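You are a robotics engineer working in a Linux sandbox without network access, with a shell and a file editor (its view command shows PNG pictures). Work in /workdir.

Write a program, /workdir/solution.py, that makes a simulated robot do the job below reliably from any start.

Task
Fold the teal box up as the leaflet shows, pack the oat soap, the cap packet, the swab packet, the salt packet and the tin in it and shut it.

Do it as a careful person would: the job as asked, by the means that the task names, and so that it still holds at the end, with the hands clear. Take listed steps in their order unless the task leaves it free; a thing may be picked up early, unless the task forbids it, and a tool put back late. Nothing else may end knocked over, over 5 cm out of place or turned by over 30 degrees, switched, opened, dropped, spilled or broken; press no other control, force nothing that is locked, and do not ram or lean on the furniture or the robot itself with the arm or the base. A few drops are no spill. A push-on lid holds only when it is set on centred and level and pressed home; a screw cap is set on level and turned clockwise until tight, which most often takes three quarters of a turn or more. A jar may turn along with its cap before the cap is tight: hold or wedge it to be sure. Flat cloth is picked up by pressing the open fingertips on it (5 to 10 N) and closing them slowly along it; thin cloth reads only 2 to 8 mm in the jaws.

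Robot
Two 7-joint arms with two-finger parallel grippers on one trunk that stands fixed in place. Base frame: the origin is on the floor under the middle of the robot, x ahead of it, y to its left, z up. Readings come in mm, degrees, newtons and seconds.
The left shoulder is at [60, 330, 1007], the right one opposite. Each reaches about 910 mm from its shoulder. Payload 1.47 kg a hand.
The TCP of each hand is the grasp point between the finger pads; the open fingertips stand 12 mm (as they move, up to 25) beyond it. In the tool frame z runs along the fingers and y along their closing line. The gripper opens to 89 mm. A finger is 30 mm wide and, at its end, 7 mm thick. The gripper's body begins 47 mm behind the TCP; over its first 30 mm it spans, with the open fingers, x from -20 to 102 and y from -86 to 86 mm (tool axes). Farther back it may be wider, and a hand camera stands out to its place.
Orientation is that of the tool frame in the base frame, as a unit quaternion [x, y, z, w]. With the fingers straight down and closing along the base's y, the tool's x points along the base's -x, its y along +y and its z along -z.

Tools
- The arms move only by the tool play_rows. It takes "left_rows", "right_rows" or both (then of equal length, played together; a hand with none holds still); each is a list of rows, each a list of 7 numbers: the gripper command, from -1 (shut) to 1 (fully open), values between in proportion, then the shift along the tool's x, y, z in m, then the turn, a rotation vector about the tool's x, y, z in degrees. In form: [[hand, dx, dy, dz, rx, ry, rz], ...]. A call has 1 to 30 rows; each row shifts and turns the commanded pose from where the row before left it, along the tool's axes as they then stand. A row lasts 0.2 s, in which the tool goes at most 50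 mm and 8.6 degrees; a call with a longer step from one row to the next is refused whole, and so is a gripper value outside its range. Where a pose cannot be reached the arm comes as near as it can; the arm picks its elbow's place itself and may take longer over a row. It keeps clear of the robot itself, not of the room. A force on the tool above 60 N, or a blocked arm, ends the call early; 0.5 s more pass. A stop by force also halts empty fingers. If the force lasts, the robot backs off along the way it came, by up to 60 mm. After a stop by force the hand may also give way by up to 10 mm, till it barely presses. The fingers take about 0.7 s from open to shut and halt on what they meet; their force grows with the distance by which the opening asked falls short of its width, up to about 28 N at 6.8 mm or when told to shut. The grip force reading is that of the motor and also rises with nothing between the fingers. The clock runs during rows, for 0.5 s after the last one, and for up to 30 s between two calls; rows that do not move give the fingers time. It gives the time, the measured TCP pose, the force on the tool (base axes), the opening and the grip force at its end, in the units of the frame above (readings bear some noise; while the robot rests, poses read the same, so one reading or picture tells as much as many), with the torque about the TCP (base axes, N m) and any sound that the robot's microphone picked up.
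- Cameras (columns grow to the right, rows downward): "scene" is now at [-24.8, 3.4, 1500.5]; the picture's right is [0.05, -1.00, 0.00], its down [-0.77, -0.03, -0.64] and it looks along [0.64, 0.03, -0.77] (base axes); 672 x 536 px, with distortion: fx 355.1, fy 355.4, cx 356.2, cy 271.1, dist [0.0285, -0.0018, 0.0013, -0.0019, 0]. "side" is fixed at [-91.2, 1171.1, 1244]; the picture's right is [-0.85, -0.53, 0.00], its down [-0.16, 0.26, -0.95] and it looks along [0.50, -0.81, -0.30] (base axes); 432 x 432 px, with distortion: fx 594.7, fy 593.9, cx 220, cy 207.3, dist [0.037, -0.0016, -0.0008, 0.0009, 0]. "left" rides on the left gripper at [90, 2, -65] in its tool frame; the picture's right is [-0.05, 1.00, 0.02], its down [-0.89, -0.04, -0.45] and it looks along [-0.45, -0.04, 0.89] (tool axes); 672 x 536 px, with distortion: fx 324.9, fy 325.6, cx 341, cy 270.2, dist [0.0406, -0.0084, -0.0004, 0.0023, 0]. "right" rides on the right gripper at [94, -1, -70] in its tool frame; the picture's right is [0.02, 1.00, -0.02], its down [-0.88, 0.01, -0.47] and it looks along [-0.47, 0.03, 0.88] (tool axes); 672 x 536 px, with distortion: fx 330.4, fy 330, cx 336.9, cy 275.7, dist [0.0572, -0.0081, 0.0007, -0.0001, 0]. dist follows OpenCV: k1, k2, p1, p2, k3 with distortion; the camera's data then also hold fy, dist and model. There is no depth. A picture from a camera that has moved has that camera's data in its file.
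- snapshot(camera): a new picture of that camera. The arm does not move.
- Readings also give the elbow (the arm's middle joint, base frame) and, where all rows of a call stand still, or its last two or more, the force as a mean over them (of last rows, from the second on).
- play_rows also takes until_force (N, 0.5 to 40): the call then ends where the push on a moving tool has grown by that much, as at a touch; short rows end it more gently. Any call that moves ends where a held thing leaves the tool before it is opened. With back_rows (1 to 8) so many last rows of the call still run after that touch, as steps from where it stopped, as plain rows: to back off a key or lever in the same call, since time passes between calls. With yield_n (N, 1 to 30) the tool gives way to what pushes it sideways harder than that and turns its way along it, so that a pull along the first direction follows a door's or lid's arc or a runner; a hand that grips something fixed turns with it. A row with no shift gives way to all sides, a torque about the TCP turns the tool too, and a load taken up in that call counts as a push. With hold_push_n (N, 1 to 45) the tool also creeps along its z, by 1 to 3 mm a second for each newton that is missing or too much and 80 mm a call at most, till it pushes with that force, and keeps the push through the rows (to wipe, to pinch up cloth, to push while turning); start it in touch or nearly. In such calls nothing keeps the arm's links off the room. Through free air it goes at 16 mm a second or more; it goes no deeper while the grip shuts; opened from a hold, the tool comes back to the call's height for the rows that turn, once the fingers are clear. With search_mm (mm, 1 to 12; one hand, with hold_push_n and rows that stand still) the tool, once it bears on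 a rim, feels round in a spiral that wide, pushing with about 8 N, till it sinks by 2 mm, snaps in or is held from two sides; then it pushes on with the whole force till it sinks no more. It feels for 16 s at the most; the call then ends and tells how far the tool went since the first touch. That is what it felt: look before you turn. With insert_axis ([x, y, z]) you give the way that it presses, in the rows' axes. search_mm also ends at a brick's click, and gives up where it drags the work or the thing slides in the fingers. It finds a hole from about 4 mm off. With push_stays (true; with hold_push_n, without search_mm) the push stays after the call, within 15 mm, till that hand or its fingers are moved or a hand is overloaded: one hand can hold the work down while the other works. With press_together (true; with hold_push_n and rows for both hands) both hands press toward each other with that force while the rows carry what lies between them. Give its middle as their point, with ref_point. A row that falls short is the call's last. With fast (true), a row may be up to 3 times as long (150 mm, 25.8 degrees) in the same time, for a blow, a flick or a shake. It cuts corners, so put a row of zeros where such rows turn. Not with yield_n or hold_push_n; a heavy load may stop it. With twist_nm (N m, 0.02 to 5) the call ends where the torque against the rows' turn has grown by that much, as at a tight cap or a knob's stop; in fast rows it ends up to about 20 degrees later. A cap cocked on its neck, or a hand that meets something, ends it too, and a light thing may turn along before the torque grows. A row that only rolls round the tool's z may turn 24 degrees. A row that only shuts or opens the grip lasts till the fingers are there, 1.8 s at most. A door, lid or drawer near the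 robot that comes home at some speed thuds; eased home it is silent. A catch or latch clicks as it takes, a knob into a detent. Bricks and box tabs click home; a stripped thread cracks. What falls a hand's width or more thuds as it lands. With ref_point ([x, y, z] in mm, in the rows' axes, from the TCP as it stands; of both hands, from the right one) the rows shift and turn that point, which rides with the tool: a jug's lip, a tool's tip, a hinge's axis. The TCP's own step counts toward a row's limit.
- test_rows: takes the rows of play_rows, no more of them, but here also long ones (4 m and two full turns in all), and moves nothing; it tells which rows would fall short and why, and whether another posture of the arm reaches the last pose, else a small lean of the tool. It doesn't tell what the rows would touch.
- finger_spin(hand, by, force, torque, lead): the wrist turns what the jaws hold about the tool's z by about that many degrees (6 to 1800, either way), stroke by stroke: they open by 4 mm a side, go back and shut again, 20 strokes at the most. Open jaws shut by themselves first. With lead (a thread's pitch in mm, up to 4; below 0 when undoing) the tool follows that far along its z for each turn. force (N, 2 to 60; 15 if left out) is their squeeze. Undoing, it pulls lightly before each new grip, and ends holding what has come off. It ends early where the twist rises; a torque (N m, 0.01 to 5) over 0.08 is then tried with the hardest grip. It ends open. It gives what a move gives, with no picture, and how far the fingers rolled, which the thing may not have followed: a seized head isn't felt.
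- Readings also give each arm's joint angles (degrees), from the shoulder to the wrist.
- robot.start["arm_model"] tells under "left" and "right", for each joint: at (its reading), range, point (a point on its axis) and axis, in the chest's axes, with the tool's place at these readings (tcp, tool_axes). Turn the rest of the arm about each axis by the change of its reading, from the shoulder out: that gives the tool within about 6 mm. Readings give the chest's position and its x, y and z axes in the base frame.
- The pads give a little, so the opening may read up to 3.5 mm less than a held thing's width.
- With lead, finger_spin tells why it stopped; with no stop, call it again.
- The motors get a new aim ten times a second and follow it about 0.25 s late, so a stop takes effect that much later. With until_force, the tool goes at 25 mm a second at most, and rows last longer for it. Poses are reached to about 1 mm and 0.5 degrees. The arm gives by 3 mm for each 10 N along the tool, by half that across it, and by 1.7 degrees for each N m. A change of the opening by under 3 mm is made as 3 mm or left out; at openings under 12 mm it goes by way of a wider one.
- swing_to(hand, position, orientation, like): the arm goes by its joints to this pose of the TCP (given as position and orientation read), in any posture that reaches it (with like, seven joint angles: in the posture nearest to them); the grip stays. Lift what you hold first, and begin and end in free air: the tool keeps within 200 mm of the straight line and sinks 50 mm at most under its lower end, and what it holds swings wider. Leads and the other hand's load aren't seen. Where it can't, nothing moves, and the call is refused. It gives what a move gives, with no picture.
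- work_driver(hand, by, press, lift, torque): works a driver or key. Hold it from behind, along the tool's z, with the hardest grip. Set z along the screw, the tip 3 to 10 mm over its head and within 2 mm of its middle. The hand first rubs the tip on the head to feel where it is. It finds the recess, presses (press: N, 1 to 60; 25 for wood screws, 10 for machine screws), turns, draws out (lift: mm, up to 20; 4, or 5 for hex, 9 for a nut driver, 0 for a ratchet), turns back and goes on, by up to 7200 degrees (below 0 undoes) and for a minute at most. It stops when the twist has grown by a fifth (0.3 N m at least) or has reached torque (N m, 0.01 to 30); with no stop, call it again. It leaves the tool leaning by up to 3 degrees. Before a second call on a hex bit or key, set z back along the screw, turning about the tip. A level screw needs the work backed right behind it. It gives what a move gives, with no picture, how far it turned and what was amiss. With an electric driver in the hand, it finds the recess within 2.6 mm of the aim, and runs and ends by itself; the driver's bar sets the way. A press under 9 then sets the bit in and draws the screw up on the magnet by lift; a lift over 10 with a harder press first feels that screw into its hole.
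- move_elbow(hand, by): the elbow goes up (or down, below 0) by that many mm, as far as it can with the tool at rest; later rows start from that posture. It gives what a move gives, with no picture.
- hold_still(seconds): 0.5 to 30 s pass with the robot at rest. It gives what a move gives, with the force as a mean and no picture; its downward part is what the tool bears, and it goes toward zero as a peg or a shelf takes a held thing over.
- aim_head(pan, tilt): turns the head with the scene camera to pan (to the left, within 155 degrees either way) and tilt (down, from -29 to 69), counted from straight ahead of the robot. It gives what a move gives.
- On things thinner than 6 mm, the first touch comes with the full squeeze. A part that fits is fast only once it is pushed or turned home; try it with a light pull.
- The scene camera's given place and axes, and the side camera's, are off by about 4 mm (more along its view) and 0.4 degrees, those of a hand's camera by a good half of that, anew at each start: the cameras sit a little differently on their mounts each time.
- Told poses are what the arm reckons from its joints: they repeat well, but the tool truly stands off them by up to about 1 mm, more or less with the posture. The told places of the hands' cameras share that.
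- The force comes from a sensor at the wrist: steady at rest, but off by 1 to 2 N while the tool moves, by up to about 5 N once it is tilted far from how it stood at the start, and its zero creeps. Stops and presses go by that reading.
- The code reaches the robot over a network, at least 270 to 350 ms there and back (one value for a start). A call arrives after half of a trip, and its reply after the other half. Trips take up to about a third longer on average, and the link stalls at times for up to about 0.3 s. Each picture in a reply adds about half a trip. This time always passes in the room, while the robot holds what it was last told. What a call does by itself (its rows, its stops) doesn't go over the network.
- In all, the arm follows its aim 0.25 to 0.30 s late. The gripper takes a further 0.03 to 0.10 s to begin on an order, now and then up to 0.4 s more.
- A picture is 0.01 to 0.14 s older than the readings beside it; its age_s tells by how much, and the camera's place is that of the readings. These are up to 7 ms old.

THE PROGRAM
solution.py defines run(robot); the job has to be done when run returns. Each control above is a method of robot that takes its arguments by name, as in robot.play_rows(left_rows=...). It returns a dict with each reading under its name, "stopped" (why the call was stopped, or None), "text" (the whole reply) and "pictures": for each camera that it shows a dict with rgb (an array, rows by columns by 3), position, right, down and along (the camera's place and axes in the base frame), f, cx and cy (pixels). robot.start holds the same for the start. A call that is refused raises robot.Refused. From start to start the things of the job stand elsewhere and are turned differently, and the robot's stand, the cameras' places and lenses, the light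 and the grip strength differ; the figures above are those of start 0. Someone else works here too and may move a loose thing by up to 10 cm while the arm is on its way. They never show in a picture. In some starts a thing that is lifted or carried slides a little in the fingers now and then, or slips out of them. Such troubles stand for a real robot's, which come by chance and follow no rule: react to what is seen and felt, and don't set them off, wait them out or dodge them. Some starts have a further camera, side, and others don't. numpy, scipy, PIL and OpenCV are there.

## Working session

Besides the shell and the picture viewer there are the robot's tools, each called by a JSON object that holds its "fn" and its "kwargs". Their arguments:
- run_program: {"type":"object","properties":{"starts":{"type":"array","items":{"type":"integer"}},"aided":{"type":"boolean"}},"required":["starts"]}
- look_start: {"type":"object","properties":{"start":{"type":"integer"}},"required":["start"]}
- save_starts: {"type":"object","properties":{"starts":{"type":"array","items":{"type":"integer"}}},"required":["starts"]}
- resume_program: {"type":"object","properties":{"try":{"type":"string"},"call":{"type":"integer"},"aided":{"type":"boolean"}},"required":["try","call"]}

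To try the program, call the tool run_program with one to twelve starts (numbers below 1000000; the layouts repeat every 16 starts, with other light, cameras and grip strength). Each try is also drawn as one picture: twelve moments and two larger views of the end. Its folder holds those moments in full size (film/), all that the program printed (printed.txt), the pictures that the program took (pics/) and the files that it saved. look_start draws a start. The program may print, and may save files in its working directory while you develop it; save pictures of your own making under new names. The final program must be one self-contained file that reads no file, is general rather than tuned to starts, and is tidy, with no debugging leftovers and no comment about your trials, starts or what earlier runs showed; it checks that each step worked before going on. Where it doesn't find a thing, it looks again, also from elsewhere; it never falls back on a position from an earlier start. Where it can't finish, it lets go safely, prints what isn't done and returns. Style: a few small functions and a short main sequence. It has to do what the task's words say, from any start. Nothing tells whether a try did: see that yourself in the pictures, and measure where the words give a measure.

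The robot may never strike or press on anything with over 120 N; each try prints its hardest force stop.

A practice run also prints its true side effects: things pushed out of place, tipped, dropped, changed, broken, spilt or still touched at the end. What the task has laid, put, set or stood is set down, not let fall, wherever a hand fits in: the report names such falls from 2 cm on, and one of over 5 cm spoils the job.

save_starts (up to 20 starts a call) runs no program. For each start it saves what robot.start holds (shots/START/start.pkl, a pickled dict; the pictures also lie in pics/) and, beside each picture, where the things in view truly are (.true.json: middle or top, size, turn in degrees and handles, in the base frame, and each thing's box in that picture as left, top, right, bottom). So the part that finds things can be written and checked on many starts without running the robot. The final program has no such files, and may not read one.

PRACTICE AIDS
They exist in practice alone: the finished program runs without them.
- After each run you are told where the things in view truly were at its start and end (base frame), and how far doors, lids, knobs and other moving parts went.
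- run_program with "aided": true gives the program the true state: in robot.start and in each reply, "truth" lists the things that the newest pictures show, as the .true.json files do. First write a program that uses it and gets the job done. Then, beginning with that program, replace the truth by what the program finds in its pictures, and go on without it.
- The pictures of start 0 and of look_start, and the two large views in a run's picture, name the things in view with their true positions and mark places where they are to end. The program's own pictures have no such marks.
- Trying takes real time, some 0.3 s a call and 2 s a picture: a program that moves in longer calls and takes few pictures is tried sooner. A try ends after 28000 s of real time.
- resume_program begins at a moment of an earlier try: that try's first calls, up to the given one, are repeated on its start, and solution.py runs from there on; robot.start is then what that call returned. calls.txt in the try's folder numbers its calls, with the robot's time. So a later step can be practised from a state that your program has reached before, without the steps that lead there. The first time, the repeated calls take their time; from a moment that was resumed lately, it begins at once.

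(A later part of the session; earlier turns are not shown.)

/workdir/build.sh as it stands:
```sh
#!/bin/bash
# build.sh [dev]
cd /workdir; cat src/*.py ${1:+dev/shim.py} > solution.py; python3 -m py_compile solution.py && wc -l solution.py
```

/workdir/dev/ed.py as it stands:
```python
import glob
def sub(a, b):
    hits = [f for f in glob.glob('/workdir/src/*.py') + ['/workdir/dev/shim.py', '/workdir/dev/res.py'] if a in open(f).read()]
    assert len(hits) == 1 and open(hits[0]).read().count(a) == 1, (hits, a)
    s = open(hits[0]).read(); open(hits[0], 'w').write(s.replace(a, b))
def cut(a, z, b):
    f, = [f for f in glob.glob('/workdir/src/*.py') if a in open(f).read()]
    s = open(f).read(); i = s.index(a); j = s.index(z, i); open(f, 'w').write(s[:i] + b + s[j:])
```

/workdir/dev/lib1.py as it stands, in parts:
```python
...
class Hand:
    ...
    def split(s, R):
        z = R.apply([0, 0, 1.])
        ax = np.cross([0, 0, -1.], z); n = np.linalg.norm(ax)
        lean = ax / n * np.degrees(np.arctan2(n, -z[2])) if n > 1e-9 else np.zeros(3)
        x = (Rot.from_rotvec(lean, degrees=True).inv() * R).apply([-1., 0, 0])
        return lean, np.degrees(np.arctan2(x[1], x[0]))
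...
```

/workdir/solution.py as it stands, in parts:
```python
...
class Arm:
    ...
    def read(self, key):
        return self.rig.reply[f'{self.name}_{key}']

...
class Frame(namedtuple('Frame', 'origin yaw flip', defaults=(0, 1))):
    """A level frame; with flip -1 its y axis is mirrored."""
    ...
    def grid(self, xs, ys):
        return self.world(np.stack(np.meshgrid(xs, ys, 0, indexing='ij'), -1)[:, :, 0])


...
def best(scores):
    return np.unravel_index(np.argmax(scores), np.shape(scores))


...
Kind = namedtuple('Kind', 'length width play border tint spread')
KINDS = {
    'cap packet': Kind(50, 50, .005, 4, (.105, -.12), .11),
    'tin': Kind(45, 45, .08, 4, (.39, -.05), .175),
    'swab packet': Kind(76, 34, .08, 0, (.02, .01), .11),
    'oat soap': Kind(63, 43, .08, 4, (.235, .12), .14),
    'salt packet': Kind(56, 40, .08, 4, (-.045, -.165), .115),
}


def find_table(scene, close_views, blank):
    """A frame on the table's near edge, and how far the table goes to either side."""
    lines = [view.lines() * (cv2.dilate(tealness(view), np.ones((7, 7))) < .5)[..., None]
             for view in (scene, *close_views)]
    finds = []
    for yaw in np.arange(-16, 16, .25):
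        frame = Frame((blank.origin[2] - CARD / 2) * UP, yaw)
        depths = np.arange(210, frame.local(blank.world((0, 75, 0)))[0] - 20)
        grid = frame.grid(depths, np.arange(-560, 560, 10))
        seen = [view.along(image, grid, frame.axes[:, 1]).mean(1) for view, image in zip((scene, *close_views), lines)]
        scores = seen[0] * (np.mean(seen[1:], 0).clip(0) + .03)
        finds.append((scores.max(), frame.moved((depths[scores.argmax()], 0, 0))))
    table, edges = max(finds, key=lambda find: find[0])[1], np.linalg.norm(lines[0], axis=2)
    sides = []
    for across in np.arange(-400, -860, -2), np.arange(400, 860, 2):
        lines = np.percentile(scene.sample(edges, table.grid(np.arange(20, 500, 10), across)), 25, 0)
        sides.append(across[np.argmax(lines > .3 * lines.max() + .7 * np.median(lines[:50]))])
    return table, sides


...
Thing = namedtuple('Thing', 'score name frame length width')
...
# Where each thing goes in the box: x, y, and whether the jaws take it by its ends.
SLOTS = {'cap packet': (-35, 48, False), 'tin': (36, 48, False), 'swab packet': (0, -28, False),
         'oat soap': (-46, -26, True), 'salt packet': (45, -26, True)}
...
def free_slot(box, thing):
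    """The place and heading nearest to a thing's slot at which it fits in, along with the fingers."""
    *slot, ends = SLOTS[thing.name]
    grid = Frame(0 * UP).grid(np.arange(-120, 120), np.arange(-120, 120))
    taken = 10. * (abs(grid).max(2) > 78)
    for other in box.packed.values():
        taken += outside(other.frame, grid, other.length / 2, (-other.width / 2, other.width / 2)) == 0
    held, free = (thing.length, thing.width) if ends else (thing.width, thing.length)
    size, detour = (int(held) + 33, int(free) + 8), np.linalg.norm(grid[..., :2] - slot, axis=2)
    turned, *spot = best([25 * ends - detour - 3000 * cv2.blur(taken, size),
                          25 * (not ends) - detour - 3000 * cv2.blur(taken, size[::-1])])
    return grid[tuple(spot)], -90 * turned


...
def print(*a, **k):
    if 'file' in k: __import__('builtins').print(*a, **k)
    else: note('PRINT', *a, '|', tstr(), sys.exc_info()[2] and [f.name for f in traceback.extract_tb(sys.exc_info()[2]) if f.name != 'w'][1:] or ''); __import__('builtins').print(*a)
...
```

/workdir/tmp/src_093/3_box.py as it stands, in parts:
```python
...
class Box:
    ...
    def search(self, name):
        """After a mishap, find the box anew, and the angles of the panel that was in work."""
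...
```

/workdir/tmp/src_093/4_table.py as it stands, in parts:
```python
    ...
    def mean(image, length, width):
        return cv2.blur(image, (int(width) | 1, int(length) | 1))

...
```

```bash
cd /workdir; cat > tmp/e.py <<'EOF'
exec(open('/workdir/dev/ed.py').read())
cut("SLOTS = {", "\n\n\n@cache", """SLOTS = {'oat soap': (-48, -26, True), 'cap packet': (-35, 45, False), 'swab packet': (42, -28, False),
         'salt packet': (0, -30, True), 'tin': (36, 45, False)}""")
sub("taken = 10. * (abs(grid).max(2) > 78)", "taken = 10. * (abs(grid).max(2) > 82)")
sub("""    held, free = (thing.length, thing.width) if ends else (thing.width, thing.length)
    size, detour = (int(held) + 33, int(free) + 8), np.linalg.norm(grid[..., :2] - slot, axis=2)
    turned, *spot = best([25 * ends - detour - 3000 * cv2.blur(taken, size),
                          25 * (not ends) - detour - 3000 * cv2.blur(taken, size[::-1])])
""", """    held, free = (thing.length, thing.width) if ends else (thing.width, thing.length)
    size, detour = (int(held) + 28 | 1, int(free) | 1), np.linalg.norm(grid[..., :2] - slot, axis=2)
    crowded = 3000 * cv2.GaussianBlur(taken, (0, 0), 2.5)
    turned, *spot = best([25 * ends - detour - cv2.blur(crowded, size),
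                          25 * (not ends) - detour - cv2.blur(crowded, size[::-1])])
""")
cut("    'cap packet': Kind(", "}\n\n\ndef find_table", """    'oat soap': Kind(63, 43, .08, 4, (.235, .12), .14),
    'cap packet': Kind(50, 50, .005, 4, (.105, -.12), .11),
    'swab packet': Kind(76, 34, .08, 0, (.02, .01), .11),
    'salt packet': Kind(56, 40, .08, 4, (-.045, -.165), .115),
    'tin': Kind(45, 45, .08, 4, (.39, -.05), .175),
""")
EOF
python3 tmp/e.py; ./build.sh; cat > tmp/t.py <<'EOF'
exec(open('/workdir/solution.py').read())
import types, json, glob, collections
S=collections.defaultdict(list)
for f in glob.glob('/workdir/shots/*/pics/*scene*.true.json'):
    j=json.load(open(f)); j=j if isinstance(j,list) else j.get('things',j)
    for t in j:
        if t['name'] in KINDS: S[t['name']].append(t['size'])
for k,v in S.items(): print(k,len(v),np.min(v,0),np.max(v,0))
for sc,dx in (1,0),(1.08,0),(.93,0),(1,6),(1.08,4),(1.08,8):
    box=types.SimpleNamespace(packed={}); out=[]
    for n in SLOTS:
        s=1 if 'cap' in n else sc
        t=Thing(1,n,None,KINDS[n].length*s,KINDS[n].width*s); p,h=free_slot(box,t)
        box.packed[n]=t._replace(frame=Frame(p+(dx*(n=='oat soap'),0,0),h+90*SLOTS[n][2])); out.append((n[:4],*map(int,p[:2]),int(h)))
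    print(sc,dx,out)
EOF
python3 tmp/t.py
```

```text
1431 solution.py
oat soap 42 [58. 39. 19.] [67. 45. 21.]
cap packet 42 [50. 50. 18.] [50. 50. 18.]
swab packet 42 [70. 31. 17.] [81. 36. 19.]
salt packet 42 [52. 37. 19.] [60. 43. 21.]
tin 42 [41. 41. 18.] [48. 48. 21.]
1 0 [('oat ', -48, -26, 0), ('cap ', -35, 45, -90), ('swab', 42, -28, -90), ('salt', -1, -30, 0), ('tin', 36, 45, -90)]
1.08 0 [('oat ', -48, -26, 0), ('cap ', -35, 45, -90), ('swab', 42, -28, -90), ('salt', -1, -30, 0), ('tin', 36, 45, -90)]
0.93 0 [('oat ', -48, -26, 0), ('cap ', -35, 45, -90), ('swab', 42, -28, -90), ('salt', 0, -30, 0), ('tin', 36, 45, -90)]
1 6 [('oat ', -48, -26, 0), ('cap ', -35, 45, -90), ('swab', 42, -28, -90), ('salt', 2, -30, 0), ('tin', 36, 45, -90)]
1.08 4 [('oat ', -48, -26, 0), ('cap ', -35, 45, -90), ('swab', 42, -28, -90), ('salt', 1, -30, 0), ('tin', 36, 45, -90)]
1.08 8 [('oat ', -48, -26, 0), ('cap ', -35, 45, -90), ('swab', 42, -28, -90), ('salt', 34, 39, -90), ('tin', 2, -39, 0)]
```

```bash
cd /workdir && cat > dev/seat.py <<'EOF'
import re,sys,glob,numpy as np,collections
D=collections.defaultdict(list)
for p in sys.argv[1:]:
  for d in sorted(glob.glob(f'/workdir/runs/{p}_start*')):
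    slot=None
    for l in open(d+'/log.txt'):
        if 'PRINT' in l or 'awry' in l: slot=None; bad='awry' in l
        if m:=re.search(r'\] slot \[([^\]]*)\]',l): slot=np.array(m[1].split(),float)
        if (m:=re.search(r'found ([a-z ]+) [\d.]+ \[[^\]]*\] \[([^\]]*)\] (-?\d+)',l)) and slot is not None:
            e=np.array(m[2].split(),float)-slot; slot=None
            if abs(e).max()<30: D[m[1]].append((*e[:2],(int(m[3])+45)%90-45))
np.set_printoptions(precision=1,suppress=True,linewidth=200)
for k,v in D.items():
    v=np.array(v); print(k,len(v),'mean',v.mean(0),'sd',v.std(0),'x ext',np.sort(v[:,0])[[0,1,-3,-2,-1]],'y ext',np.sort(v[:,1])[[0,1,-2,-1]])
EOF
python3 dev/seat.py 080 081 086 089 090 093
```

```text
cap packet 48 mean [-1.4  0.3  0.4] sd [2.1 1.9 1.3] x ext [-5.2 -4.7  2.3  2.3  3.2] y ext [-3.1 -2.2  5.6  7.6]
tin 48 mean [ 1.3  0.6 -7.8] sd [ 2.6  1.7 28.9] x ext [-3.2 -2.4  5.9  6.2  6.4] y ext [-3.7 -3.   3.8  4. ]
swab packet 47 mean [0.5 0.6 0.2] sd [1.7 1.7 1. ] x ext [-3.1 -2.1  3.6  4.4  5.6] y ext [-3.3 -3.1  4.1  4.6]
oat soap 45 mean [ 0.1 -1.   0.2] sd [1.9 2.1 1. ] x ext [-4.6 -2.9  3.6  3.6  4.7] y ext [-6.  -4.8  2.8  5. ]
salt packet 44 mean [-0.3 -0.2 -0.3] sd [1.9 1.5 1.1] x ext [-4.6 -4.   3.2  4.4  4.9] y ext [-3.3 -2.5  2.5  3.4]
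```

```bash
cd /workdir; ./build.sh dev && cp -r src tmp/src_094
```

```text
1506 solution.py
```

{"fn": "run_program", "kwargs": {"starts": [423,424,425,426,427,428,429,430], "aided": true}}

```text
start 423: the program ran to its end; ended at 1628 s after 755 calls; force stops 0; side effects: none; picture: runs/094_start423/film.png
truly, at the start (base frame, mm): teal box middle [589.0, 94.0, 738.0], turned -5.0 degrees; oat soap middle [426.0, 431.0, 747.0], turned 139.0 degrees; teal box inside top [589.0, 95.0, 739.0], turned -5.0 degrees; cap packet middle [753.0, 486.0, 746.0], turned 140.0 degrees; swab packet middle [857.0, -94.0, 745.0], turned 34.0 degrees; salt packet middle [691.0, -251.0, 747.0], turned -17.0 degrees; tin middle [517.0, -165.0, 747.0], turned -168.0 degrees; teal box inner wall middle [574.0, -78.0, 738.0], turned to -0.0 degrees (shut 90.0, open 0.0); teal box left front ear middle [469.0, -11.0, 738.0], turned to -0.0 degrees (shut 90.0, open 0.0); teal box wall top middle [577.0, -49.0, 738.0], turned to -0.0 degrees (shut 90.0, open 0.0); teal box front wall middle [579.0, -20.0, 738.0], turned to -0.0 degrees (shut 90.0, open 0.0); teal box left back ear middle [488.0, 216.0, 738.0], turned to 0.0 degrees (shut 90.0, open 0.0); teal box left side middle [478.0, 103.0, 738.0], turned to -0.0 degrees (shut 90.0, open 0.0); teal box left lid wing middle [506.0, 330.0, 738.0], turned to 0.0 degrees (shut 90.0, open 0.0); teal box right front ear middle [689.0, -29.0, 738.0], turned to -0.0 degrees (shut 90.0, open 0.0); teal box back wall middle [598.0, 208.0, 738.0], turned to -0.0 degrees (shut 90.0, open 0.0)
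truly, at the end (base frame, mm): teal box middle [491.0, -120.0, 738.0], turned 6.0 degrees; oat soap middle [444.0, -149.0, 749.0], turned 95.0 degrees; teal box inside top [491.0, -119.0, 739.0], turned 6.0 degrees; cap packet middle [452.0, -81.0, 748.0], turned 6.0 degrees; salt packet middle [493.0, -152.0, 749.0], turned -84.0 degrees; tin middle [520.0, -73.0, 749.0], turned 140.0 degrees
truly, parts that move: teal box inner wall turns from 90 (shut) to 0 (open) degrees: -0 at the start, -0 to 104.4 on the way, 91.8 at the end; teal box left front ear turns from 90 (shut) to 0 (open) degrees: -0 at the start, -33 to 156.4 on the way, 89.6 at the end; teal box wall top turns from 90 (shut) to 0 (open) degrees: -0 at the start, -0.2 to 91.3 on the way, 87.4 at the end; teal box front wall turns from 90 (shut) to 0 (open) degrees: -0 at the start, -0 to 90.9 on the way, 89.5 at the end; teal box left back ear turns from 90 (shut) to 0 (open) degrees: 0 at the start, -32.9 to 164.3 on the way, 92.7 at the end; teal box left side turns from 90 (shut) to 0 (open) degrees: -0 at the start, -0 to 151.4 on the way, 89.4 at the end; teal box left lid wing turns from 90 (shut) to 0 (open) degrees: 0 at the start, 0 to 160.2 on the way, 93.9 at the end; teal box right front ear turns from 90 (shut) to 0 (open) degrees: -0 at the start, -26.2 to 158.3 on the way, 89.6 at the end
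A step went wrong: the near side sprang back too far.
The box is folded, packed and shut.

start 424: the program ran to its end; ended at 1493 s after 723 calls; force stops 0; side effects: none; picture: runs/094_start424/film.png
truly, at the start (base frame, mm): teal box middle [576.0, -74.0, 738.0], turned 16.0 degrees; oat soap middle [600.0, -467.0, 747.0], turned -50.0 degrees; teal box inside top [576.0, -73.0, 739.0], turned 16.0 degrees; cap packet middle [456.0, -390.0, 746.0], turned -156.0 degrees; swab packet middle [830.0, 393.0, 746.0], turned 108.0 degrees; salt packet middle [698.0, -293.0, 747.0], turned 106.0 degrees; tin middle [624.0, 461.0, 747.0], turned -101.0 degrees; teal box left front ear middle [501.0, -214.0, 738.0], turned to -0.0 degrees (shut 90.0, open 0.0); teal box lid flap middle [485.0, 244.0, 738.0], turned to 0.0 degrees (shut 90.0, open 0.0); teal box lid middle [514.0, 142.0, 738.0], turned to 0.0 degrees (shut 90.0, open 0.0); teal box left lid wing middle [416.0, 118.0, 738.0], turned to 0.0 degrees (shut 90.0, open 0.0); teal box inner wall middle [623.0, -240.0, 738.0], turned to -0.0 degrees (shut 90.0, open 0.0); teal box wall top middle [615.0, -212.0, 738.0], turned to -0.0 degrees (shut 90.0, open 0.0); teal box front wall middle [607.0, -184.0, 738.0], turned to -0.0 degrees (shut 90.0, open 0.0); teal box left side middle [470.0, -104.0, 738.0], turned to -0.0 degrees (shut 90.0, open 0.0); teal box right lid wing middle [611.0, 173.0, 738.0], turned to 0.0 degrees (shut 90.0, open 0.0)
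truly, at the end (base frame, mm): teal box middle [481.0, -124.0, 738.0], turned -2.0 degrees; oat soap middle [431.0, -147.0, 749.0], turned -91.0 degrees; teal box inside top [481.0, -123.0, 739.0], turned -2.0 degrees; cap packet middle [448.0, -78.0, 748.0], turned 179.0 degrees; swab packet middle [526.0, -153.0, 748.0], turned -91.0 degrees; salt packet middle [480.0, -153.0, 749.0], turned 89.0 degrees; tin middle [518.0, -79.0, 749.0], turned 159.0 degrees
truly, parts that move: teal box left front ear turns from 90 (shut) to 0 (open) degrees: -0 at the start, -40.7 to 158.2 on the way, 89.6 at the end; teal box lid flap turns from 90 (shut) to 0 (open) degrees: 0 at the start, 0 to 104.5 on the way, 86.2 at the end; teal box lid turns from 90 (shut) to 0 (open) degrees: 0 at the start, -1.4 to 93.7 on the way, 93.7 at the end; teal box left lid wing turns from 90 (shut) to 0 (open) degrees: 0 at the start, 0 to 162.5 on the way, 95.1 at the end; teal box inner wall turns from 90 (shut) to 0 (open) degrees: -0 at the start, -0 to 104.6 on the way, 92.2 at the end; teal box wall top turns from 90 (shut) to 0 (open) degrees: -0 at the start, -0.1 to 89 on the way, 87 at the end; teal box front wall turns from 90 (shut) to 0 (open) degrees: -0 at the start, -0 to 90.8 on the way, 89.5 at the end; teal box left side turns from 90 (shut) to 0 (open) degrees: -0 at the start, -0 to 153 on the way, 89.9 at the end
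A step went wrong: the jaws missed the salt packet.
The box is folded, packed and shut.

start 425: the program ran to its end; ended at 1712 s after 816 calls; force stops 0; side effects: none; picture: runs/094_start425/film.png
truly, at the start (base frame, mm): teal box middle [449.0, -39.0, 751.0], turned -33.0 degrees; oat soap middle [455.0, 338.0, 760.0], turned -133.0 degrees; teal box inside top [450.0, -38.0, 752.0], turned -33.0 degrees; cap packet middle [406.0, -273.0, 759.0], turned 86.0 degrees; swab packet middle [621.0, -317.0, 759.0], turned -74.0 degrees; salt packet middle [375.0, 253.0, 760.0], turned 125.0 degrees; tin middle [541.0, -389.0, 759.0], turned 123.0 degrees; teal box left back ear middle [419.0, 116.0, 751.0], turned to 0.0 degrees (shut 90.0, open 0.0); teal box back wall middle [512.0, 56.0, 751.0], turned to -0.0 degrees (shut 90.0, open 0.0); teal box left side middle [357.0, 22.0, 751.0], turned to -0.0 degrees (shut 90.0, open 0.0); teal box left lid wing middle [490.0, 208.0, 751.0], turned to 0.0 degrees (shut 90.0, open 0.0); teal box lid middle [573.0, 149.0, 751.0], turned to 0.0 degrees (shut 90.0, open 0.0); teal box right front ear middle [479.0, -195.0, 751.0], turned to -0.0 degrees (shut 90.0, open 0.0); teal box wall top middle [371.0, -159.0, 751.0], turned to -0.0 degrees (shut 90.0, open 0.0); teal box inner wall middle [355.0, -183.0, 751.0], turned to -0.0 degrees (shut 90.0, open 0.0); teal box front wall middle [387.0, -135.0, 751.0], turned to -0.0 degrees (shut 90.0, open 0.0)
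truly, at the end (base frame, mm): teal box middle [425.0, -124.0, 751.0], turned -2.0 degrees; oat soap middle [373.0, -148.0, 762.0], turned -92.0 degrees; teal box inside top [425.0, -123.0, 752.0], turned -2.0 degrees; cap packet middle [391.0, -78.0, 761.0], turned 88.0 degrees; swab packet middle [465.0, -153.0, 761.0], turned -92.0 degrees; salt packet middle [424.0, -153.0, 762.0], turned 88.0 degrees; tin middle [463.0, -79.0, 761.0], turned 103.0 degrees
truly, parts that move: teal box left back ear turns from 90 (shut) to 0 (open) degrees: 0 at the start, -45 to 161.3 on the way, 91.1 at the end; teal box back wall turns from 90 (shut) to 0 (open) degrees: -0 at the start, -0.1 to 90.5 on the way, 88.9 at the end; teal box left side turns from 90 (shut) to 0 (open) degrees: -0 at the start, -0 to 153.9 on the way, 90.4 at the end; teal box left lid wing turns from 90 (shut) to 0 (open) degrees: 0 at the start, 0 to 162.7 on the way, 95.4 at the end; teal box lid turns from 90 (shut) to 0 (open) degrees: 0 at the start, -1.5 to 93.2 on the way, 93.2 at the end; teal box right front ear turns from 90 (shut) to 0 (open) degrees: -0 at the start, -45.4 to 149.2 on the way, 89.6 at the end; teal box wall top turns from 90 (shut) to 0 (open) degrees: -0 at the start, -0.1 to 97.5 on the way, 87.5 at the end; teal box inner wall turns from 90 (shut) to 0 (open) degrees: -0 at the start, -0 to 105.8 on the way, 91.7 at the end
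A step went wrong: the jaws missed the oat soap.
A step went wrong: stopped in row 21 (left hand): the held thing left the tool; the commanded pose is now the measured one.
A step went wrong: stopped in row 29 (left hand): the held thing left the tool; the commanded pose is now the measured one.
The box is folded, packed and shut.

start 426: the program ran to its end; ended at 1513 s after 696 calls; force stops 0; side effects: none; picture: runs/094_start426/film.png
truly, at the start (base frame, mm): teal box middle [622.0, -184.0, 745.0], turned 43.0 degrees; oat soap middle [512.0, -521.0, 754.0], turned 0.0 degrees; teal box inside top [621.0, -183.0, 746.0], turned 43.0 degrees; cap packet middle [481.0, -383.0, 753.0], turned -131.0 degrees; swab packet middle [717.0, 244.0, 754.0], turned -178.0 degrees; salt packet middle [537.0, -452.0, 755.0], turned -37.0 degrees; tin middle [617.0, 216.0, 754.0], turned 167.0 degrees; teal box lid flap middle [397.0, 59.0, 745.0], turned to -0.0 degrees (shut 90.0, open 0.0); teal box lid middle [469.0, -19.0, 745.0], turned to -0.0 degrees (shut 90.0, open 0.0); teal box right lid wing middle [541.0, 53.0, 745.0], turned to 0.0 degrees (shut 90.0, open 0.0); teal box left lid wing middle [392.0, -85.0, 745.0], turned to 0.0 degrees (shut 90.0, open 0.0); teal box left side middle [541.0, -259.0, 745.0], turned to -0.0 degrees (shut 90.0, open 0.0); teal box left back ear middle [464.0, -175.0, 745.0], turned to 0.0 degrees (shut 90.0, open 0.0); teal box left front ear middle [619.0, -342.0, 745.0], turned to -0.0 degrees (shut 90.0, open 0.0); teal box back wall middle [544.0, -100.0, 745.0], turned to -0.0 degrees (shut 90.0, open 0.0); teal box right back ear middle [626.0, -26.0, 745.0], turned to 0.0 degrees (shut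 90.0, open 0.0)
truly, at the end (base frame, mm): teal box middle [546.0, -120.0, 745.0], turned -8.0 degrees; oat soap middle [495.0, -140.0, 756.0], turned 82.0 degrees; teal box inside top [546.0, -119.0, 746.0], turned -8.0 degrees; cap packet middle [517.0, -74.0, 755.0], turned 172.0 degrees; swab packet middle [581.0, -156.0, 756.0], turned 82.0 degrees; salt packet middle [538.0, -151.0, 757.0], turned -98.0 degrees; tin middle [588.0, -81.0, 756.0], turned 65.0 degrees
truly, parts that move: teal box lid flap turns from 90 (shut) to 0 (open) degrees: -0 at the start, -0 to 103.7 on the way, 86.2 at the end; teal box lid turns from 90 (shut) to 0 (open) degrees: -0 at the start, -1.3 to 93.8 on the way, 93.8 at the end; teal box right lid wing turns from 90 (shut) to 0 (open) degrees: 0 at the start, 0 to 163.8 on the way, 95.8 at the end; teal box left lid wing turns from 90 (shut) to 0 (open) degrees: 0 at the start, 0 to 163.3 on the way, 95.5 at the end; teal box left side turns from 90 (shut) to 0 (open) degrees: -0 at the start, -0 to 152.9 on the way, 89.8 at the end; teal box left back ear turns from 90 (shut) to 0 (open) degrees: 0 at the start, -40.3 to 156.4 on the way, 89.5 at the end; teal box left front ear turns from 90 (shut) to 0 (open) degrees: -0 at the start, -40.4 to 160.7 on the way, 89.6 at the end; teal box back wall turns from 90 (shut) to 0 (open) degrees: -0 at the start, -0.8 to 90.5 on the way, 87.9 at the end
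The box is folded, packed and shut.

start 427: the program ran to its end; ended at 1482 s after 666 calls; force stops 0; side effects: none; picture: runs/094_start427/film.png
truly, at the start (base frame, mm): teal box middle [623.0, -165.0, 747.0], turned -11.0 degrees; oat soap middle [715.0, -483.0, 757.0], turned 41.0 degrees; teal box inside top [623.0, -164.0, 748.0], turned -11.0 degrees; cap packet middle [649.0, 335.0, 755.0], turned 110.0 degrees; swab packet middle [434.0, -415.0, 755.0], turned 84.0 degrees; salt packet middle [518.0, 259.0, 756.0], turned -10.0 degrees; tin middle [492.0, -392.0, 755.0], turned 41.0 degrees; teal box inner wall middle [589.0, -334.0, 747.0], turned to -0.0 degrees (shut 90.0, open 0.0); teal box left front ear middle [493.0, -255.0, 747.0], turned to -0.0 degrees (shut 90.0, open 0.0); teal box wall top middle [595.0, -306.0, 747.0], turned to -0.0 degrees (shut 90.0, open 0.0); teal box front wall middle [601.0, -277.0, 747.0], turned to -0.0 degrees (shut 90.0, open 0.0); teal box left back ear middle [537.0, -32.0, 747.0], turned to 0.0 degrees (shut 90.0, open 0.0); teal box left lid wing middle [569.0, 79.0, 747.0], turned to 0.0 degrees (shut 90.0, open 0.0); teal box right front ear middle [709.0, -298.0, 747.0], turned to -0.0 degrees (shut 90.0, open 0.0); teal box left side middle [515.0, -143.0, 747.0], turned to -0.0 degrees (shut 90.0, open 0.0); teal box lid middle [667.0, 55.0, 747.0], turned to 0.0 degrees (shut 90.0, open 0.0)
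truly, at the end (base frame, mm): teal box middle [533.0, -122.0, 747.0], turned -5.0 degrees; oat soap middle [481.0, -143.0, 759.0], turned 84.0 degrees; teal box inside top [533.0, -121.0, 748.0], turned -5.0 degrees; cap packet middle [503.0, -72.0, 757.0], turned -5.0 degrees; swab packet middle [570.0, -155.0, 757.0], turned 84.0 degrees; salt packet middle [524.0, -150.0, 758.0], turned -95.0 degrees; tin middle [571.0, -82.0, 757.0], turned -34.0 degrees
truly, parts that move: teal box inner wall turns from 90 (shut) to 0 (open) degrees: -0 at the start, -0 to 105.8 on the way, 91 at the end; teal box left front ear turns from 90 (shut) to 0 (open) degrees: -0 at the start, -43.9 to 159.4 on the way, 89.6 at the end; teal box wall top turns from 90 (shut) to 0 (open) degrees: -0 at the start, -0.2 to 95.4 on the way, 88.2 at the end; teal box front wall turns from 90 (shut) to 0 (open) degrees: -0 at the start, -0 to 90.7 on the way, 89.5 at the end; teal box left back ear turns from 90 (shut) to 0 (open) degrees: 0 at the start, -43.9 to 168.6 on the way, 96.9 at the end; teal box left lid wing turns from 90 (shut) to 0 (open) degrees: 0 at the start, 0 to 162.8 on the way, 95.5 at the end; teal box right front ear turns from 90 (shut) to 0 (open) degrees: -0 at the start, -32.4 to 155.2 on the way, 89.6 at the end; teal box left side turns from 90 (shut) to 0 (open) degrees: -0 at the start, -0 to 153.7 on the way, 90.1 at the end
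The box is folded, packed and shut.

start 428: the program ran to its end; ended at 1498 s after 703 calls; force stops 0; side effects: none; picture: runs/094_start428/film.png
truly, at the start (base frame, mm): teal box middle [436.0, -2.0, 747.0], turned 2.0 degrees; oat soap middle [665.0, -271.0, 756.0], turned 60.0 degrees; teal box inside top [436.0, -1.0, 748.0], turned 2.0 degrees; cap packet middle [547.0, 392.0, 755.0], turned 48.0 degrees; swab packet middle [532.0, -316.0, 755.0], turned 29.0 degrees; salt packet middle [751.0, -38.0, 755.0], turned 144.0 degrees; tin middle [474.0, 375.0, 755.0], turned 161.0 degrees; teal box front wall middle [439.0, -116.0, 747.0], turned to -0.0 degrees (shut 90.0, open 0.0); teal box wall top middle [440.0, -146.0, 747.0], turned to -0.0 degrees (shut 90.0, open 0.0); teal box inner wall middle [440.0, -175.0, 747.0], turned to -0.0 degrees (shut 90.0, open 0.0); teal box right lid wing middle [531.0, 229.0, 747.0], turned to 0.0 degrees (shut 90.0, open 0.0); teal box right front ear middle [549.0, -113.0, 747.0], turned to -0.0 degrees (shut 90.0, open 0.0); teal box left front ear middle [329.0, -119.0, 747.0], turned to -0.0 degrees (shut 90.0, open 0.0); leaflet middle [843.0, 263.0, 878.0], turned -92.0 degrees; teal box right side middle [546.0, 1.0, 747.0], turned to -0.0 degrees (shut 90.0, open 0.0); teal box right back ear middle [543.0, 114.0, 747.0], turned to 0.0 degrees (shut 90.0, open 0.0)
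truly, at the end (base frame, mm): teal box middle [444.0, -123.0, 747.0], turned 5.0 degrees; oat soap middle [398.0, -151.0, 758.0], turned 94.0 degrees; teal box inside top [444.0, -122.0, 748.0], turned 5.0 degrees; cap packet middle [405.0, -79.0, 757.0], turned -85.0 degrees; swab packet middle [489.0, -147.0, 757.0], turned 95.0 degrees; salt packet middle [445.0, -153.0, 757.0], turned 95.0 degrees; tin middle [478.0, -72.0, 757.0], turned -14.0 degrees
truly, parts that move: teal box front wall turns from 90 (shut) to 0 (open) degrees: -0 at the start, -0 to 90.8 on the way, 89.5 at the end; teal box wall top turns from 90 (shut) to 0 (open) degrees: -0 at the start, -0.2 to 93 on the way, 86.3 at the end; teal box inner wall turns from 90 (shut) to 0 (open) degrees: -0 at the start, -0 to 106.4 on the way, 92.9 at the end; teal box right lid wing turns from 90 (shut) to 0 (open) degrees: 0 at the start, 0 to 160.9 on the way, 94 at the end; teal box right front ear turns from 90 (shut) to 0 (open) degrees: -0 at the start, -29.2 to 157.5 on the way, 89.6 at the end; teal box left front ear turns from 90 (shut) to 0 (open) degrees: -0 at the start, -48.9 to 161 on the way, 89.6 at the end; teal box right side turns from 90 (shut) to 0 (open) degrees: -0 at the start, -0 to 150.6 on the way, 89.2 at the end; teal box right back ear turns from 90 (shut) to 0 (open) degrees: 0 at the start, -29.1 to 156.7 on the way, 89.6 at the end
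The box is folded, packed and shut.

start 429: the program ran to its end; ended at 1486 s after 698 calls; force stops 0; side effects: none; picture: runs/094_start429/film.png
truly, at the start (base frame, mm): teal box middle [440.0, 8.0, 739.0], turned 14.0 degrees; oat soap middle [486.0, -340.0, 748.0], turned -137.0 degrees; teal box inside top [440.0, 9.0, 740.0], turned 14.0 degrees; cap packet middle [366.0, -318.0, 747.0], turned -11.0 degrees; swab packet middle [604.0, -259.0, 746.0], turned 96.0 degrees; salt packet middle [518.0, 385.0, 748.0], turned -41.0 degrees; tin middle [381.0, 299.0, 750.0], turned 75.0 degrees; teal box back wall middle [412.0, 119.0, 739.0], turned to -0.0 degrees (shut 90.0, open 0.0); teal box inner wall middle [484.0, -159.0, 739.0], turned to -0.0 degrees (shut 90.0, open 0.0); teal box wall top middle [476.0, -131.0, 739.0], turned to -0.0 degrees (shut 90.0, open 0.0); teal box left front ear middle [362.0, -130.0, 739.0], turned to -0.0 degrees (shut 90.0, open 0.0); teal box front wall middle [469.0, -103.0, 739.0], turned to -0.0 degrees (shut 90.0, open 0.0); teal box right back ear middle [519.0, 145.0, 739.0], turned to 0.0 degrees (shut 90.0, open 0.0); teal box lid middle [384.0, 226.0, 739.0], turned to -0.0 degrees (shut 90.0, open 0.0); teal box right lid wing middle [482.0, 255.0, 739.0], turned to 0.0 degrees (shut 90.0, open 0.0); teal box left back ear middle [305.0, 90.0, 739.0], turned to 0.0 degrees (shut 90.0, open 0.0)
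truly, at the end (base frame, mm): teal box middle [384.0, -117.0, 739.0], turned -1.0 degrees; oat soap middle [333.0, -141.0, 750.0], turned -92.0 degrees; teal box inside top [384.0, -116.0, 740.0], turned -1.0 degrees; cap packet middle [353.0, -72.0, 749.0], turned -91.0 degrees; swab packet middle [427.0, -145.0, 748.0], turned 88.0 degrees; salt packet middle [381.0, -145.0, 750.0], turned -92.0 degrees; tin middle [419.0, -70.0, 750.0], turned -118.0 degrees
truly, parts that move: teal box back wall turns from 90 (shut) to 0 (open) degrees: -0 at the start, -0.3 to 90.5 on the way, 88.4 at the end; teal box inner wall turns from 90 (shut) to 0 (open) degrees: -0 at the start, -0 to 105.1 on the way, 91.6 at the end; teal box wall top turns from 90 (shut) to 0 (open) degrees: -0 at the start, -0 to 99.4 on the way, 87.7 at the end; teal box left front ear turns from 90 (shut) to 0 (open) degrees: -0 at the start, -46.3 to 164.5 on the way, 89.6 at the end; teal box front wall turns from 90 (shut) to 0 (open) degrees: -0 at the start, -0 to 90.9 on the way, 89.5 at the end; teal box right back ear turns from 90 (shut) to 0 (open) degrees: 0 at the start, -37.9 to 154.2 on the way, 89.5 at the end; teal box lid turns from 90 (shut) to 0 (open) degrees: -0 at the start, -1.5 to 93.4 on the way, 93.4 at the end; teal box right lid wing turns from 90 (shut) to 0 (open) degrees: 0 at the start, 0 to 162.9 on the way, 95.5 at the end
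The box is folded, packed and shut.

start 430: the program ran to its end; ended at 1544 s after 739 calls; force stops 0; side effects: none; picture: runs/094_start430/film.png
truly, at the start (base frame, mm): teal box middle [544.0, -126.0, 739.0], turned 3.0 degrees; oat soap middle [416.0, -421.0, 748.0], turned 135.0 degrees; teal box inside top [544.0, -125.0, 740.0], turned 3.0 degrees; cap packet middle [542.0, -418.0, 747.0], turned 0.0 degrees; swab packet middle [804.0, 201.0, 748.0], turned -177.0 degrees; salt packet middle [411.0, 268.0, 748.0], turned 91.0 degrees; tin middle [647.0, -289.0, 749.0], turned -101.0 degrees; teal box left back ear middle [429.0, -18.0, 739.0], turned to 0.0 degrees (shut 90.0, open 0.0); teal box left lid wing middle [432.0, 97.0, 739.0], turned to 0.0 degrees (shut 90.0, open 0.0); teal box inner wall middle [552.0, -299.0, 739.0], turned to 0.0 degrees (shut 90.0, open 0.0); teal box left front ear middle [439.0, -245.0, 739.0], turned to -0.0 degrees (shut 90.0, open 0.0); teal box wall top middle [551.0, -270.0, 739.0], turned to 0.0 degrees (shut 90.0, open 0.0); teal box back wall middle [539.0, -12.0, 739.0], turned to -0.0 degrees (shut 90.0, open 0.0); teal box lid middle [534.0, 98.0, 739.0], turned to -0.0 degrees (shut 90.0, open 0.0); teal box front wall middle [549.0, -240.0, 739.0], turned to -0.0 degrees (shut 90.0, open 0.0); teal box left side middle [434.0, -131.0, 739.0], turned to -0.0 degrees (shut 90.0, open 0.0)
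truly, at the end (base frame, mm): teal box middle [403.0, -122.0, 739.0], turned -7.0 degrees; oat soap middle [354.0, -141.0, 750.0], turned -97.0 degrees; teal box inside top [404.0, -121.0, 740.0], turned -7.0 degrees; cap packet middle [375.0, -73.0, 749.0], turned -7.0 degrees; swab packet middle [442.0, -151.0, 750.0], turned 83.0 degrees; salt packet middle [402.0, -150.0, 750.0], turned 83.0 degrees; tin middle [446.0, -81.0, 750.0], turned -103.0 degrees
truly, parts that move: teal box left back ear turns from 90 (shut) to 0 (open) degrees: 0 at the start, -41.5 to 154.4 on the way, 89.5 at the end; teal box left lid wing turns from 90 (shut) to 0 (open) degrees: 0 at the start, 0 to 163 on the way, 95.3 at the end; teal box inner wall turns from 90 (shut) to 0 (open) degrees: 0 at the start, -0.5 to 104.1 on the way, 92 at the end; teal box left front ear turns from 90 (shut) to 0 (open) degrees: -0 at the start, -41.6 to 159.6 on the way, 89.6 at the end; teal box wall top turns from 90 (shut) to 0 (open) degrees: 0 at the start, -0.4 to 91.6 on the way, 87.3 at the end; teal box back wall turns from 90 (shut) to 0 (open) degrees: -0 at the start, -0.1 to 90.5 on the way, 87.9 at the end; teal box lid turns from 90 (shut) to 0 (open) degrees: -0 at the start, -1.4 to 94.2 on the way, 94.2 at the end; teal box front wall turns from 90 (shut) to 0 (open) degrees: -0 at the start, -0 to 90.7 on the way, 89.5 at the end
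A step went wrong: stopped in row 6 (right hand): the held thing left the tool; the commanded pose is now the measured one.
The box is folded, packed and shut.
```

```bash
cd /workdir; ls runs/094_start423; grep "swab\|END\|shut" runs/094_start423/log.txt | cut -c1-200; python3 dev/seat.py 094; grep -h "grip " runs/094_*/log.txt runs/093_*/log.txt | python3 -c "
import sys,re,collections
D=collections.defaultdict(list)
for l in sys.stdin:
    m=re.search(r'grip ([a-z ]+) est.* N ([\d.]+) \(.s., (-?[\d.]+)',l); D[m[1]].append((float(m[3]),float(m[2])))
for k,v in D.items(): print(k,sorted(v))"
```

```text
calls.txt
detail.txt
film
film.png
log.txt
pics
printed.txt
rec.pkl
solution.py
[60 t141] ===== clear_away swab packet
[66 t154] found swab packet 0.98 [-1.1  0.6 -7.8] [ 281.6 -166.7   -0.8] 38
[597 t1295] ===== pack swab packet
[601 t1304] found swab packet 0.98 [-0.3  1.1 -7.8] [368.1 -19.8  -0.8] 27
[605 t1318] grip swab packet est 32.9 asked 28.9 gap 31.5 N 6.6 ('s', 3.1)
[616 t1344] found swab packet 1.0 [-0.5  0.8 -7.8] [  75.4 -382.6   -0.8] 27
[620 t1356] grip swab packet est 31.8 asked 27.8 gap 31.5 N 10.1 ('s', 4.2)
[630 t1378] found swab packet 1.0 [-0.8  0.7 -9.8] [ 40.8 -26.6  -0.8] -90
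[690 t1489] ===== check_on swab packet
[694 t1498] found swab packet 1.0 [-0.4 -0.1 -9.8] [ 41.4 -26.7  -0.8] -90
[718 t1527] ===== shut lid
[748 t1613] PRINT The box is folded, packed and shut. | fFE=90 FW=90 WT=87 IW=92 LID=92 fW=94 FL=88 nS=89 nFE=90 nW=94 
[755 t1627] END fFE=90 FW=90 WT=87 IW=92 LID=92 fW=94 FL=88 nS=89 nFE=90 nW=94
oat soap 8 mean [-0.2  0.1  0.2] sd [1.  0.5 1. ] x ext [-1.9 -1.3  0.4  0.8  1. ] y ext [-0.9 -0.3  0.5  0.9]
cap packet 8 mean [-0.9  0.   1.1] sd [1.6 1.2 1.2] x ext [-3.7 -3.   0.1  0.8  1. ] y ext [-1.6 -1.   1.5  1.8]
swab packet 8 mean [ 2.4 -0.1  0.9] sd [3.2 1.5 1.1] x ext [-2.2 -1.2  3.6  4.1  8.4] y ext [-2.  -1.8  1.4  2.8]
salt packet 8 mean [-0.7 -0.6 -0.4] sd [1.2 2.  1.3] x ext [-2.9 -1.7  0.1  0.2  1.3] y ext [-4.8 -2.   0.9  1.8]
tin 8 mean [  1.3   1.5 -13. ] sd [ 2.5  0.8 27.3] x ext [-2.  -2.   2.7  4.5  5.2] y ext [0.1 0.3 2.  2.5]
oat soap [(1.6, 3.2), (2.0, 3.0), (2.0, 4.8), (2.9, 5.9), (2.9, 6.1), (3.0, 5.1), (3.0, 5.9), (3.2, 4.5), (3.2, 4.7), (3.4, 7.0), (3.6, 7.7), (3.6, 10.1), (3.6, 10.2), (3.7, 7.9), (3.7, 10.4), (3.7, 11.6), (3.9, 9.6), (3.9, 10.7), (3.9, 10.7), (3.9, 11.0), (4.0, 10.5), (4.1, 13.1), (4.7, 9.3), (4.7, 9.5), (4.7, 11.0), (4.7, 11.1), (5.0, 10.6), (5.0, 10.7), (5.0, 11.0)]
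cap packet [(3.8, 8.0), (3.9, 7.0), (3.9, 7.4), (3.9, 7.5), (3.9, 7.5), (3.9, 7.6), (3.9, 7.9), (3.9, 7.9), (3.9, 8.1), (3.9, 8.4), (3.9, 8.6), (3.9, 8.6), (3.9, 8.7), (3.9, 9.1), (3.9, 9.5), (3.9, 9.6), (3.9, 9.7), (3.9, 9.9), (3.9, 10.0), (3.9, 10.1), (3.9, 10.3), (3.9, 10.3), (3.9, 10.4), (3.9, 10.5), (3.9, 10.6), (3.9, 10.7), (3.9, 10.8), (3.9, 10.9), (3.9, 11.0)]
salt packet [(3.1, 7.0), (3.2, 7.5), (3.2, 10.3), (3.5, 7.4), (3.5, 7.5), (3.5, 7.9), (3.5, 8.3), (3.6, 8.0), (3.7, 10.2), (3.8, 9.6), (3.9, 8.8), (4.0, 9.4), (4.0, 10.8), (4.2, 10.1), (4.4, 12.8), (4.5, 10.4), (4.5, 13.1), (4.7, 13.0), (4.9, 13.0), (4.9, 13.4), (4.9, 13.6), (5.7, 13.0), (5.7, 13.7), (5.8, 13.4), (5.8, 15.5), (5.9, 15.4), (5.9, 16.2), (6.0, 11.5), (6.0, 14.0), (6.1, 13.7), (6.1, 14.3)]
tin [(1.9, 17.4), (2.4, 17.7), (2.5, 17.5), (2.8, 18.4), (2.9, 18.2), (3.6, 17.8), (3.6, 17.8), (3.6, 18.1), (3.6, 18.3), (3.7, 18.6), (3.8, 18.4), (3.9, 17.9), (4.0, 18.4), (4.0, 18.5), (4.2, 17.6), (4.2, 17.9), (4.2, 18.0), (4.2, 18.4), (4.4, 18.1), (4.4, 18.4), (4.5, 19.0), (4.6, 18.0), (4.6, 18.0), (4.7, 16.1), (4.7, 17.6), (5.0, 18.3), (5.0, 18.4), (5.0, 18.4), (5.2, 18.9), (7.0, 16.8)]
swab packet [(3.1, 6.6), (3.2, 8.0), (3.4, 6.2), (3.6, 7.2), (3.6, 7.6), (3.6, 10.5), (3.6, 10.7), (3.8, 9.9), (3.9, 7.1), (3.9, 7.6), (3.9, 9.4), (3.9, 10.0), (3.9, 11.3), (3.9, 11.9), (4.1, 7.2), (4.1, 7.4), (4.1, 8.2), (4.1, 13.3), (4.1, 13.5), (4.2, 10.1), (4.2, 10.3), (4.2, 10.4), (4.2, 10.4), (4.2, 10.7), (4.2, 13.1), (4.8, 10.4), (4.8, 10.5), (4.8, 10.6), (4.8, 12.9), (6.0, 13.8)]
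```

View /workdir/runs/094_start423/film.png

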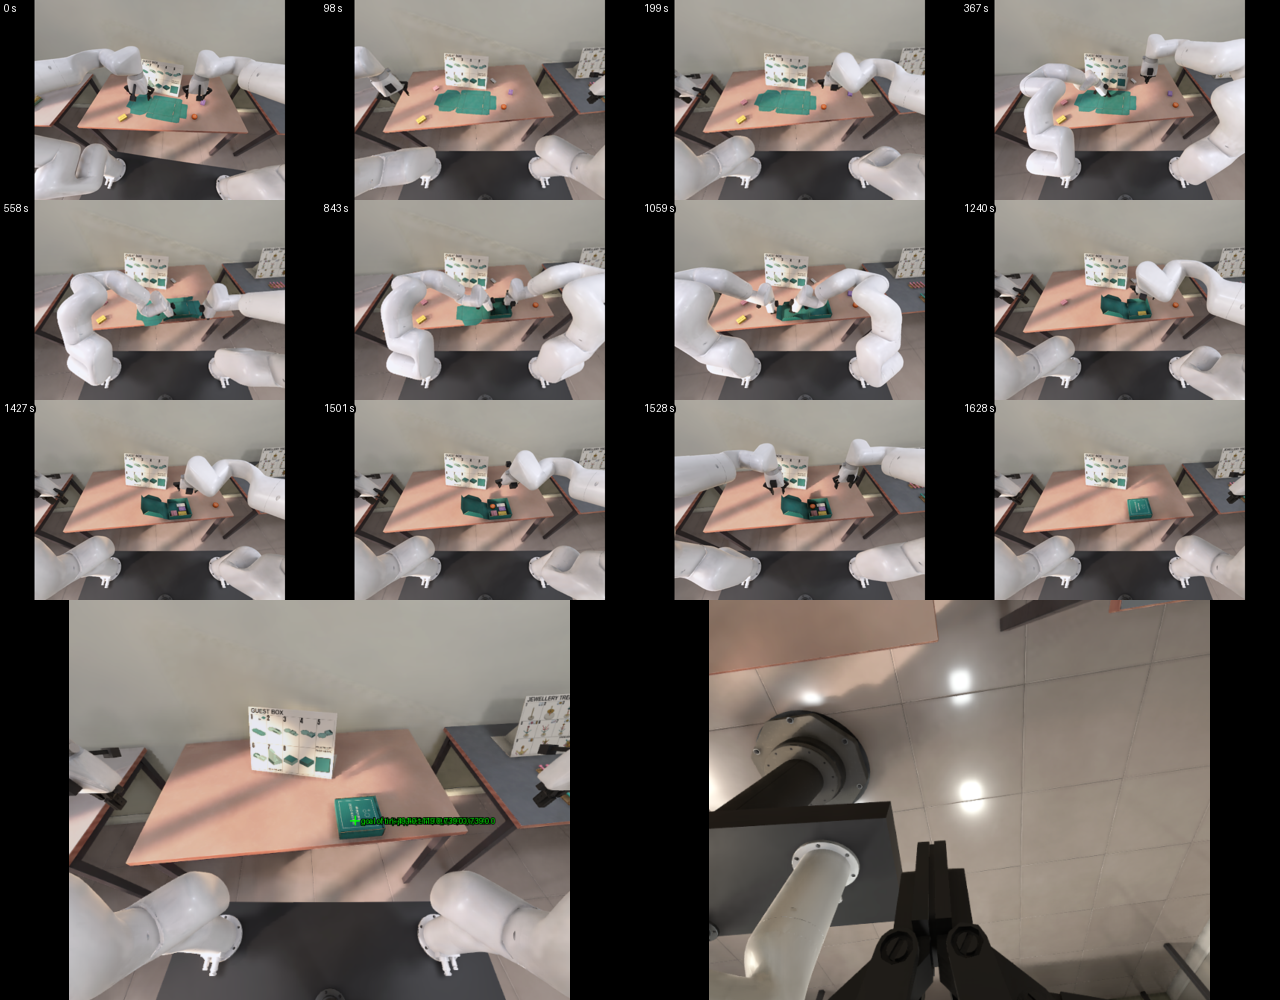

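```bash
cd /workdir && grep -H "found swab packet" runs/094_*/log.txt | grep -- "-2[0-9]\.[0-9 ]* *-0.8\|-3[0-9]\.[0-9 ]* *-0.8" | cut -c10-120; 
```

```text
start423/log.txt:[630 t1378] found swab packet 1.0 [-0.8  0.7 -9.8] [ 40.8 -26.6  -0.8] -90
start423/log.txt:[694 t1498] found swab packet 1.0 [-0.4 -0.1 -9.8] [ 41.4 -26.7  -0.8] -90
start424/log.txt:[554 t1178] found swab packet 0.94 [  0.7  -1.2 -10.3] [ 50.4 -29.8  -0.8] -89
start424/log.txt:[661 t1363] found swab packet 0.94 [  0.6  -0.3 -10.3] [ 44.9 -28.3  -0.8] 88
start425/log.txt:[687 t1449] found swab packet 0.96 [  0.7   1.3 -10.8] [ 45.1 -27.5  -0.8] -88
start425/log.txt:[756 t1582] found swab packet 0.96 [  0.6  -0.9 -10.8] [ 40.6 -29.4  -0.8] 89
start426/log.txt:[568 t1250] found swab packet 1.0 [  0.   -0.8 -11.4] [ 39.8 -29.1  -0.8] 89
start426/log.txt:[636 t1379] found swab packet 1.0 [ -0.9   0.1 -11.4] [ 39.9 -27.8  -0.8] 92
start427/log.txt:[538 t1212] found swab packet 1.0 [ -0.5   0.5 -10.5] [ 41.9 -28.3  -0.8] 90
start427/log.txt:[607 t1349] found swab packet 1.0 [  0.4   0.5 -10.5] [ 42.6 -28.5  -0.8] 90
start428/log.txt:[561 t1209] found swab packet 1.0 [  0.4   0.2 -10.6] [ 45.6 -30.   -0.8] -88
start428/log.txt:[643 t1369] found swab packet 1.0 [ -0.7   2.1 -10.6] [ 42.5 -27.2  -0.8] -89
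start429/log.txt:[564 t1214] found swab packet 0.99 [-0.5 -0.5 -9.9] [ 46.1 -28.4  -0.8] -88
start429/log.txt:[637 t1357] found swab packet 0.99 [-0.6 -1.6 -9.9] [ 42.6 -28.9  -0.8] 89
start430/log.txt:[608 t1279] found swab packet 1.0 [  0.7  -0.7 -11.7] [ 45.2 -25.2  -0.8] 91
start430/log.txt:[677 t1415] found swab packet 1.0 [  0.7  -0.  -11.7] [ 41.5 -24.5  -0.8] 91
```

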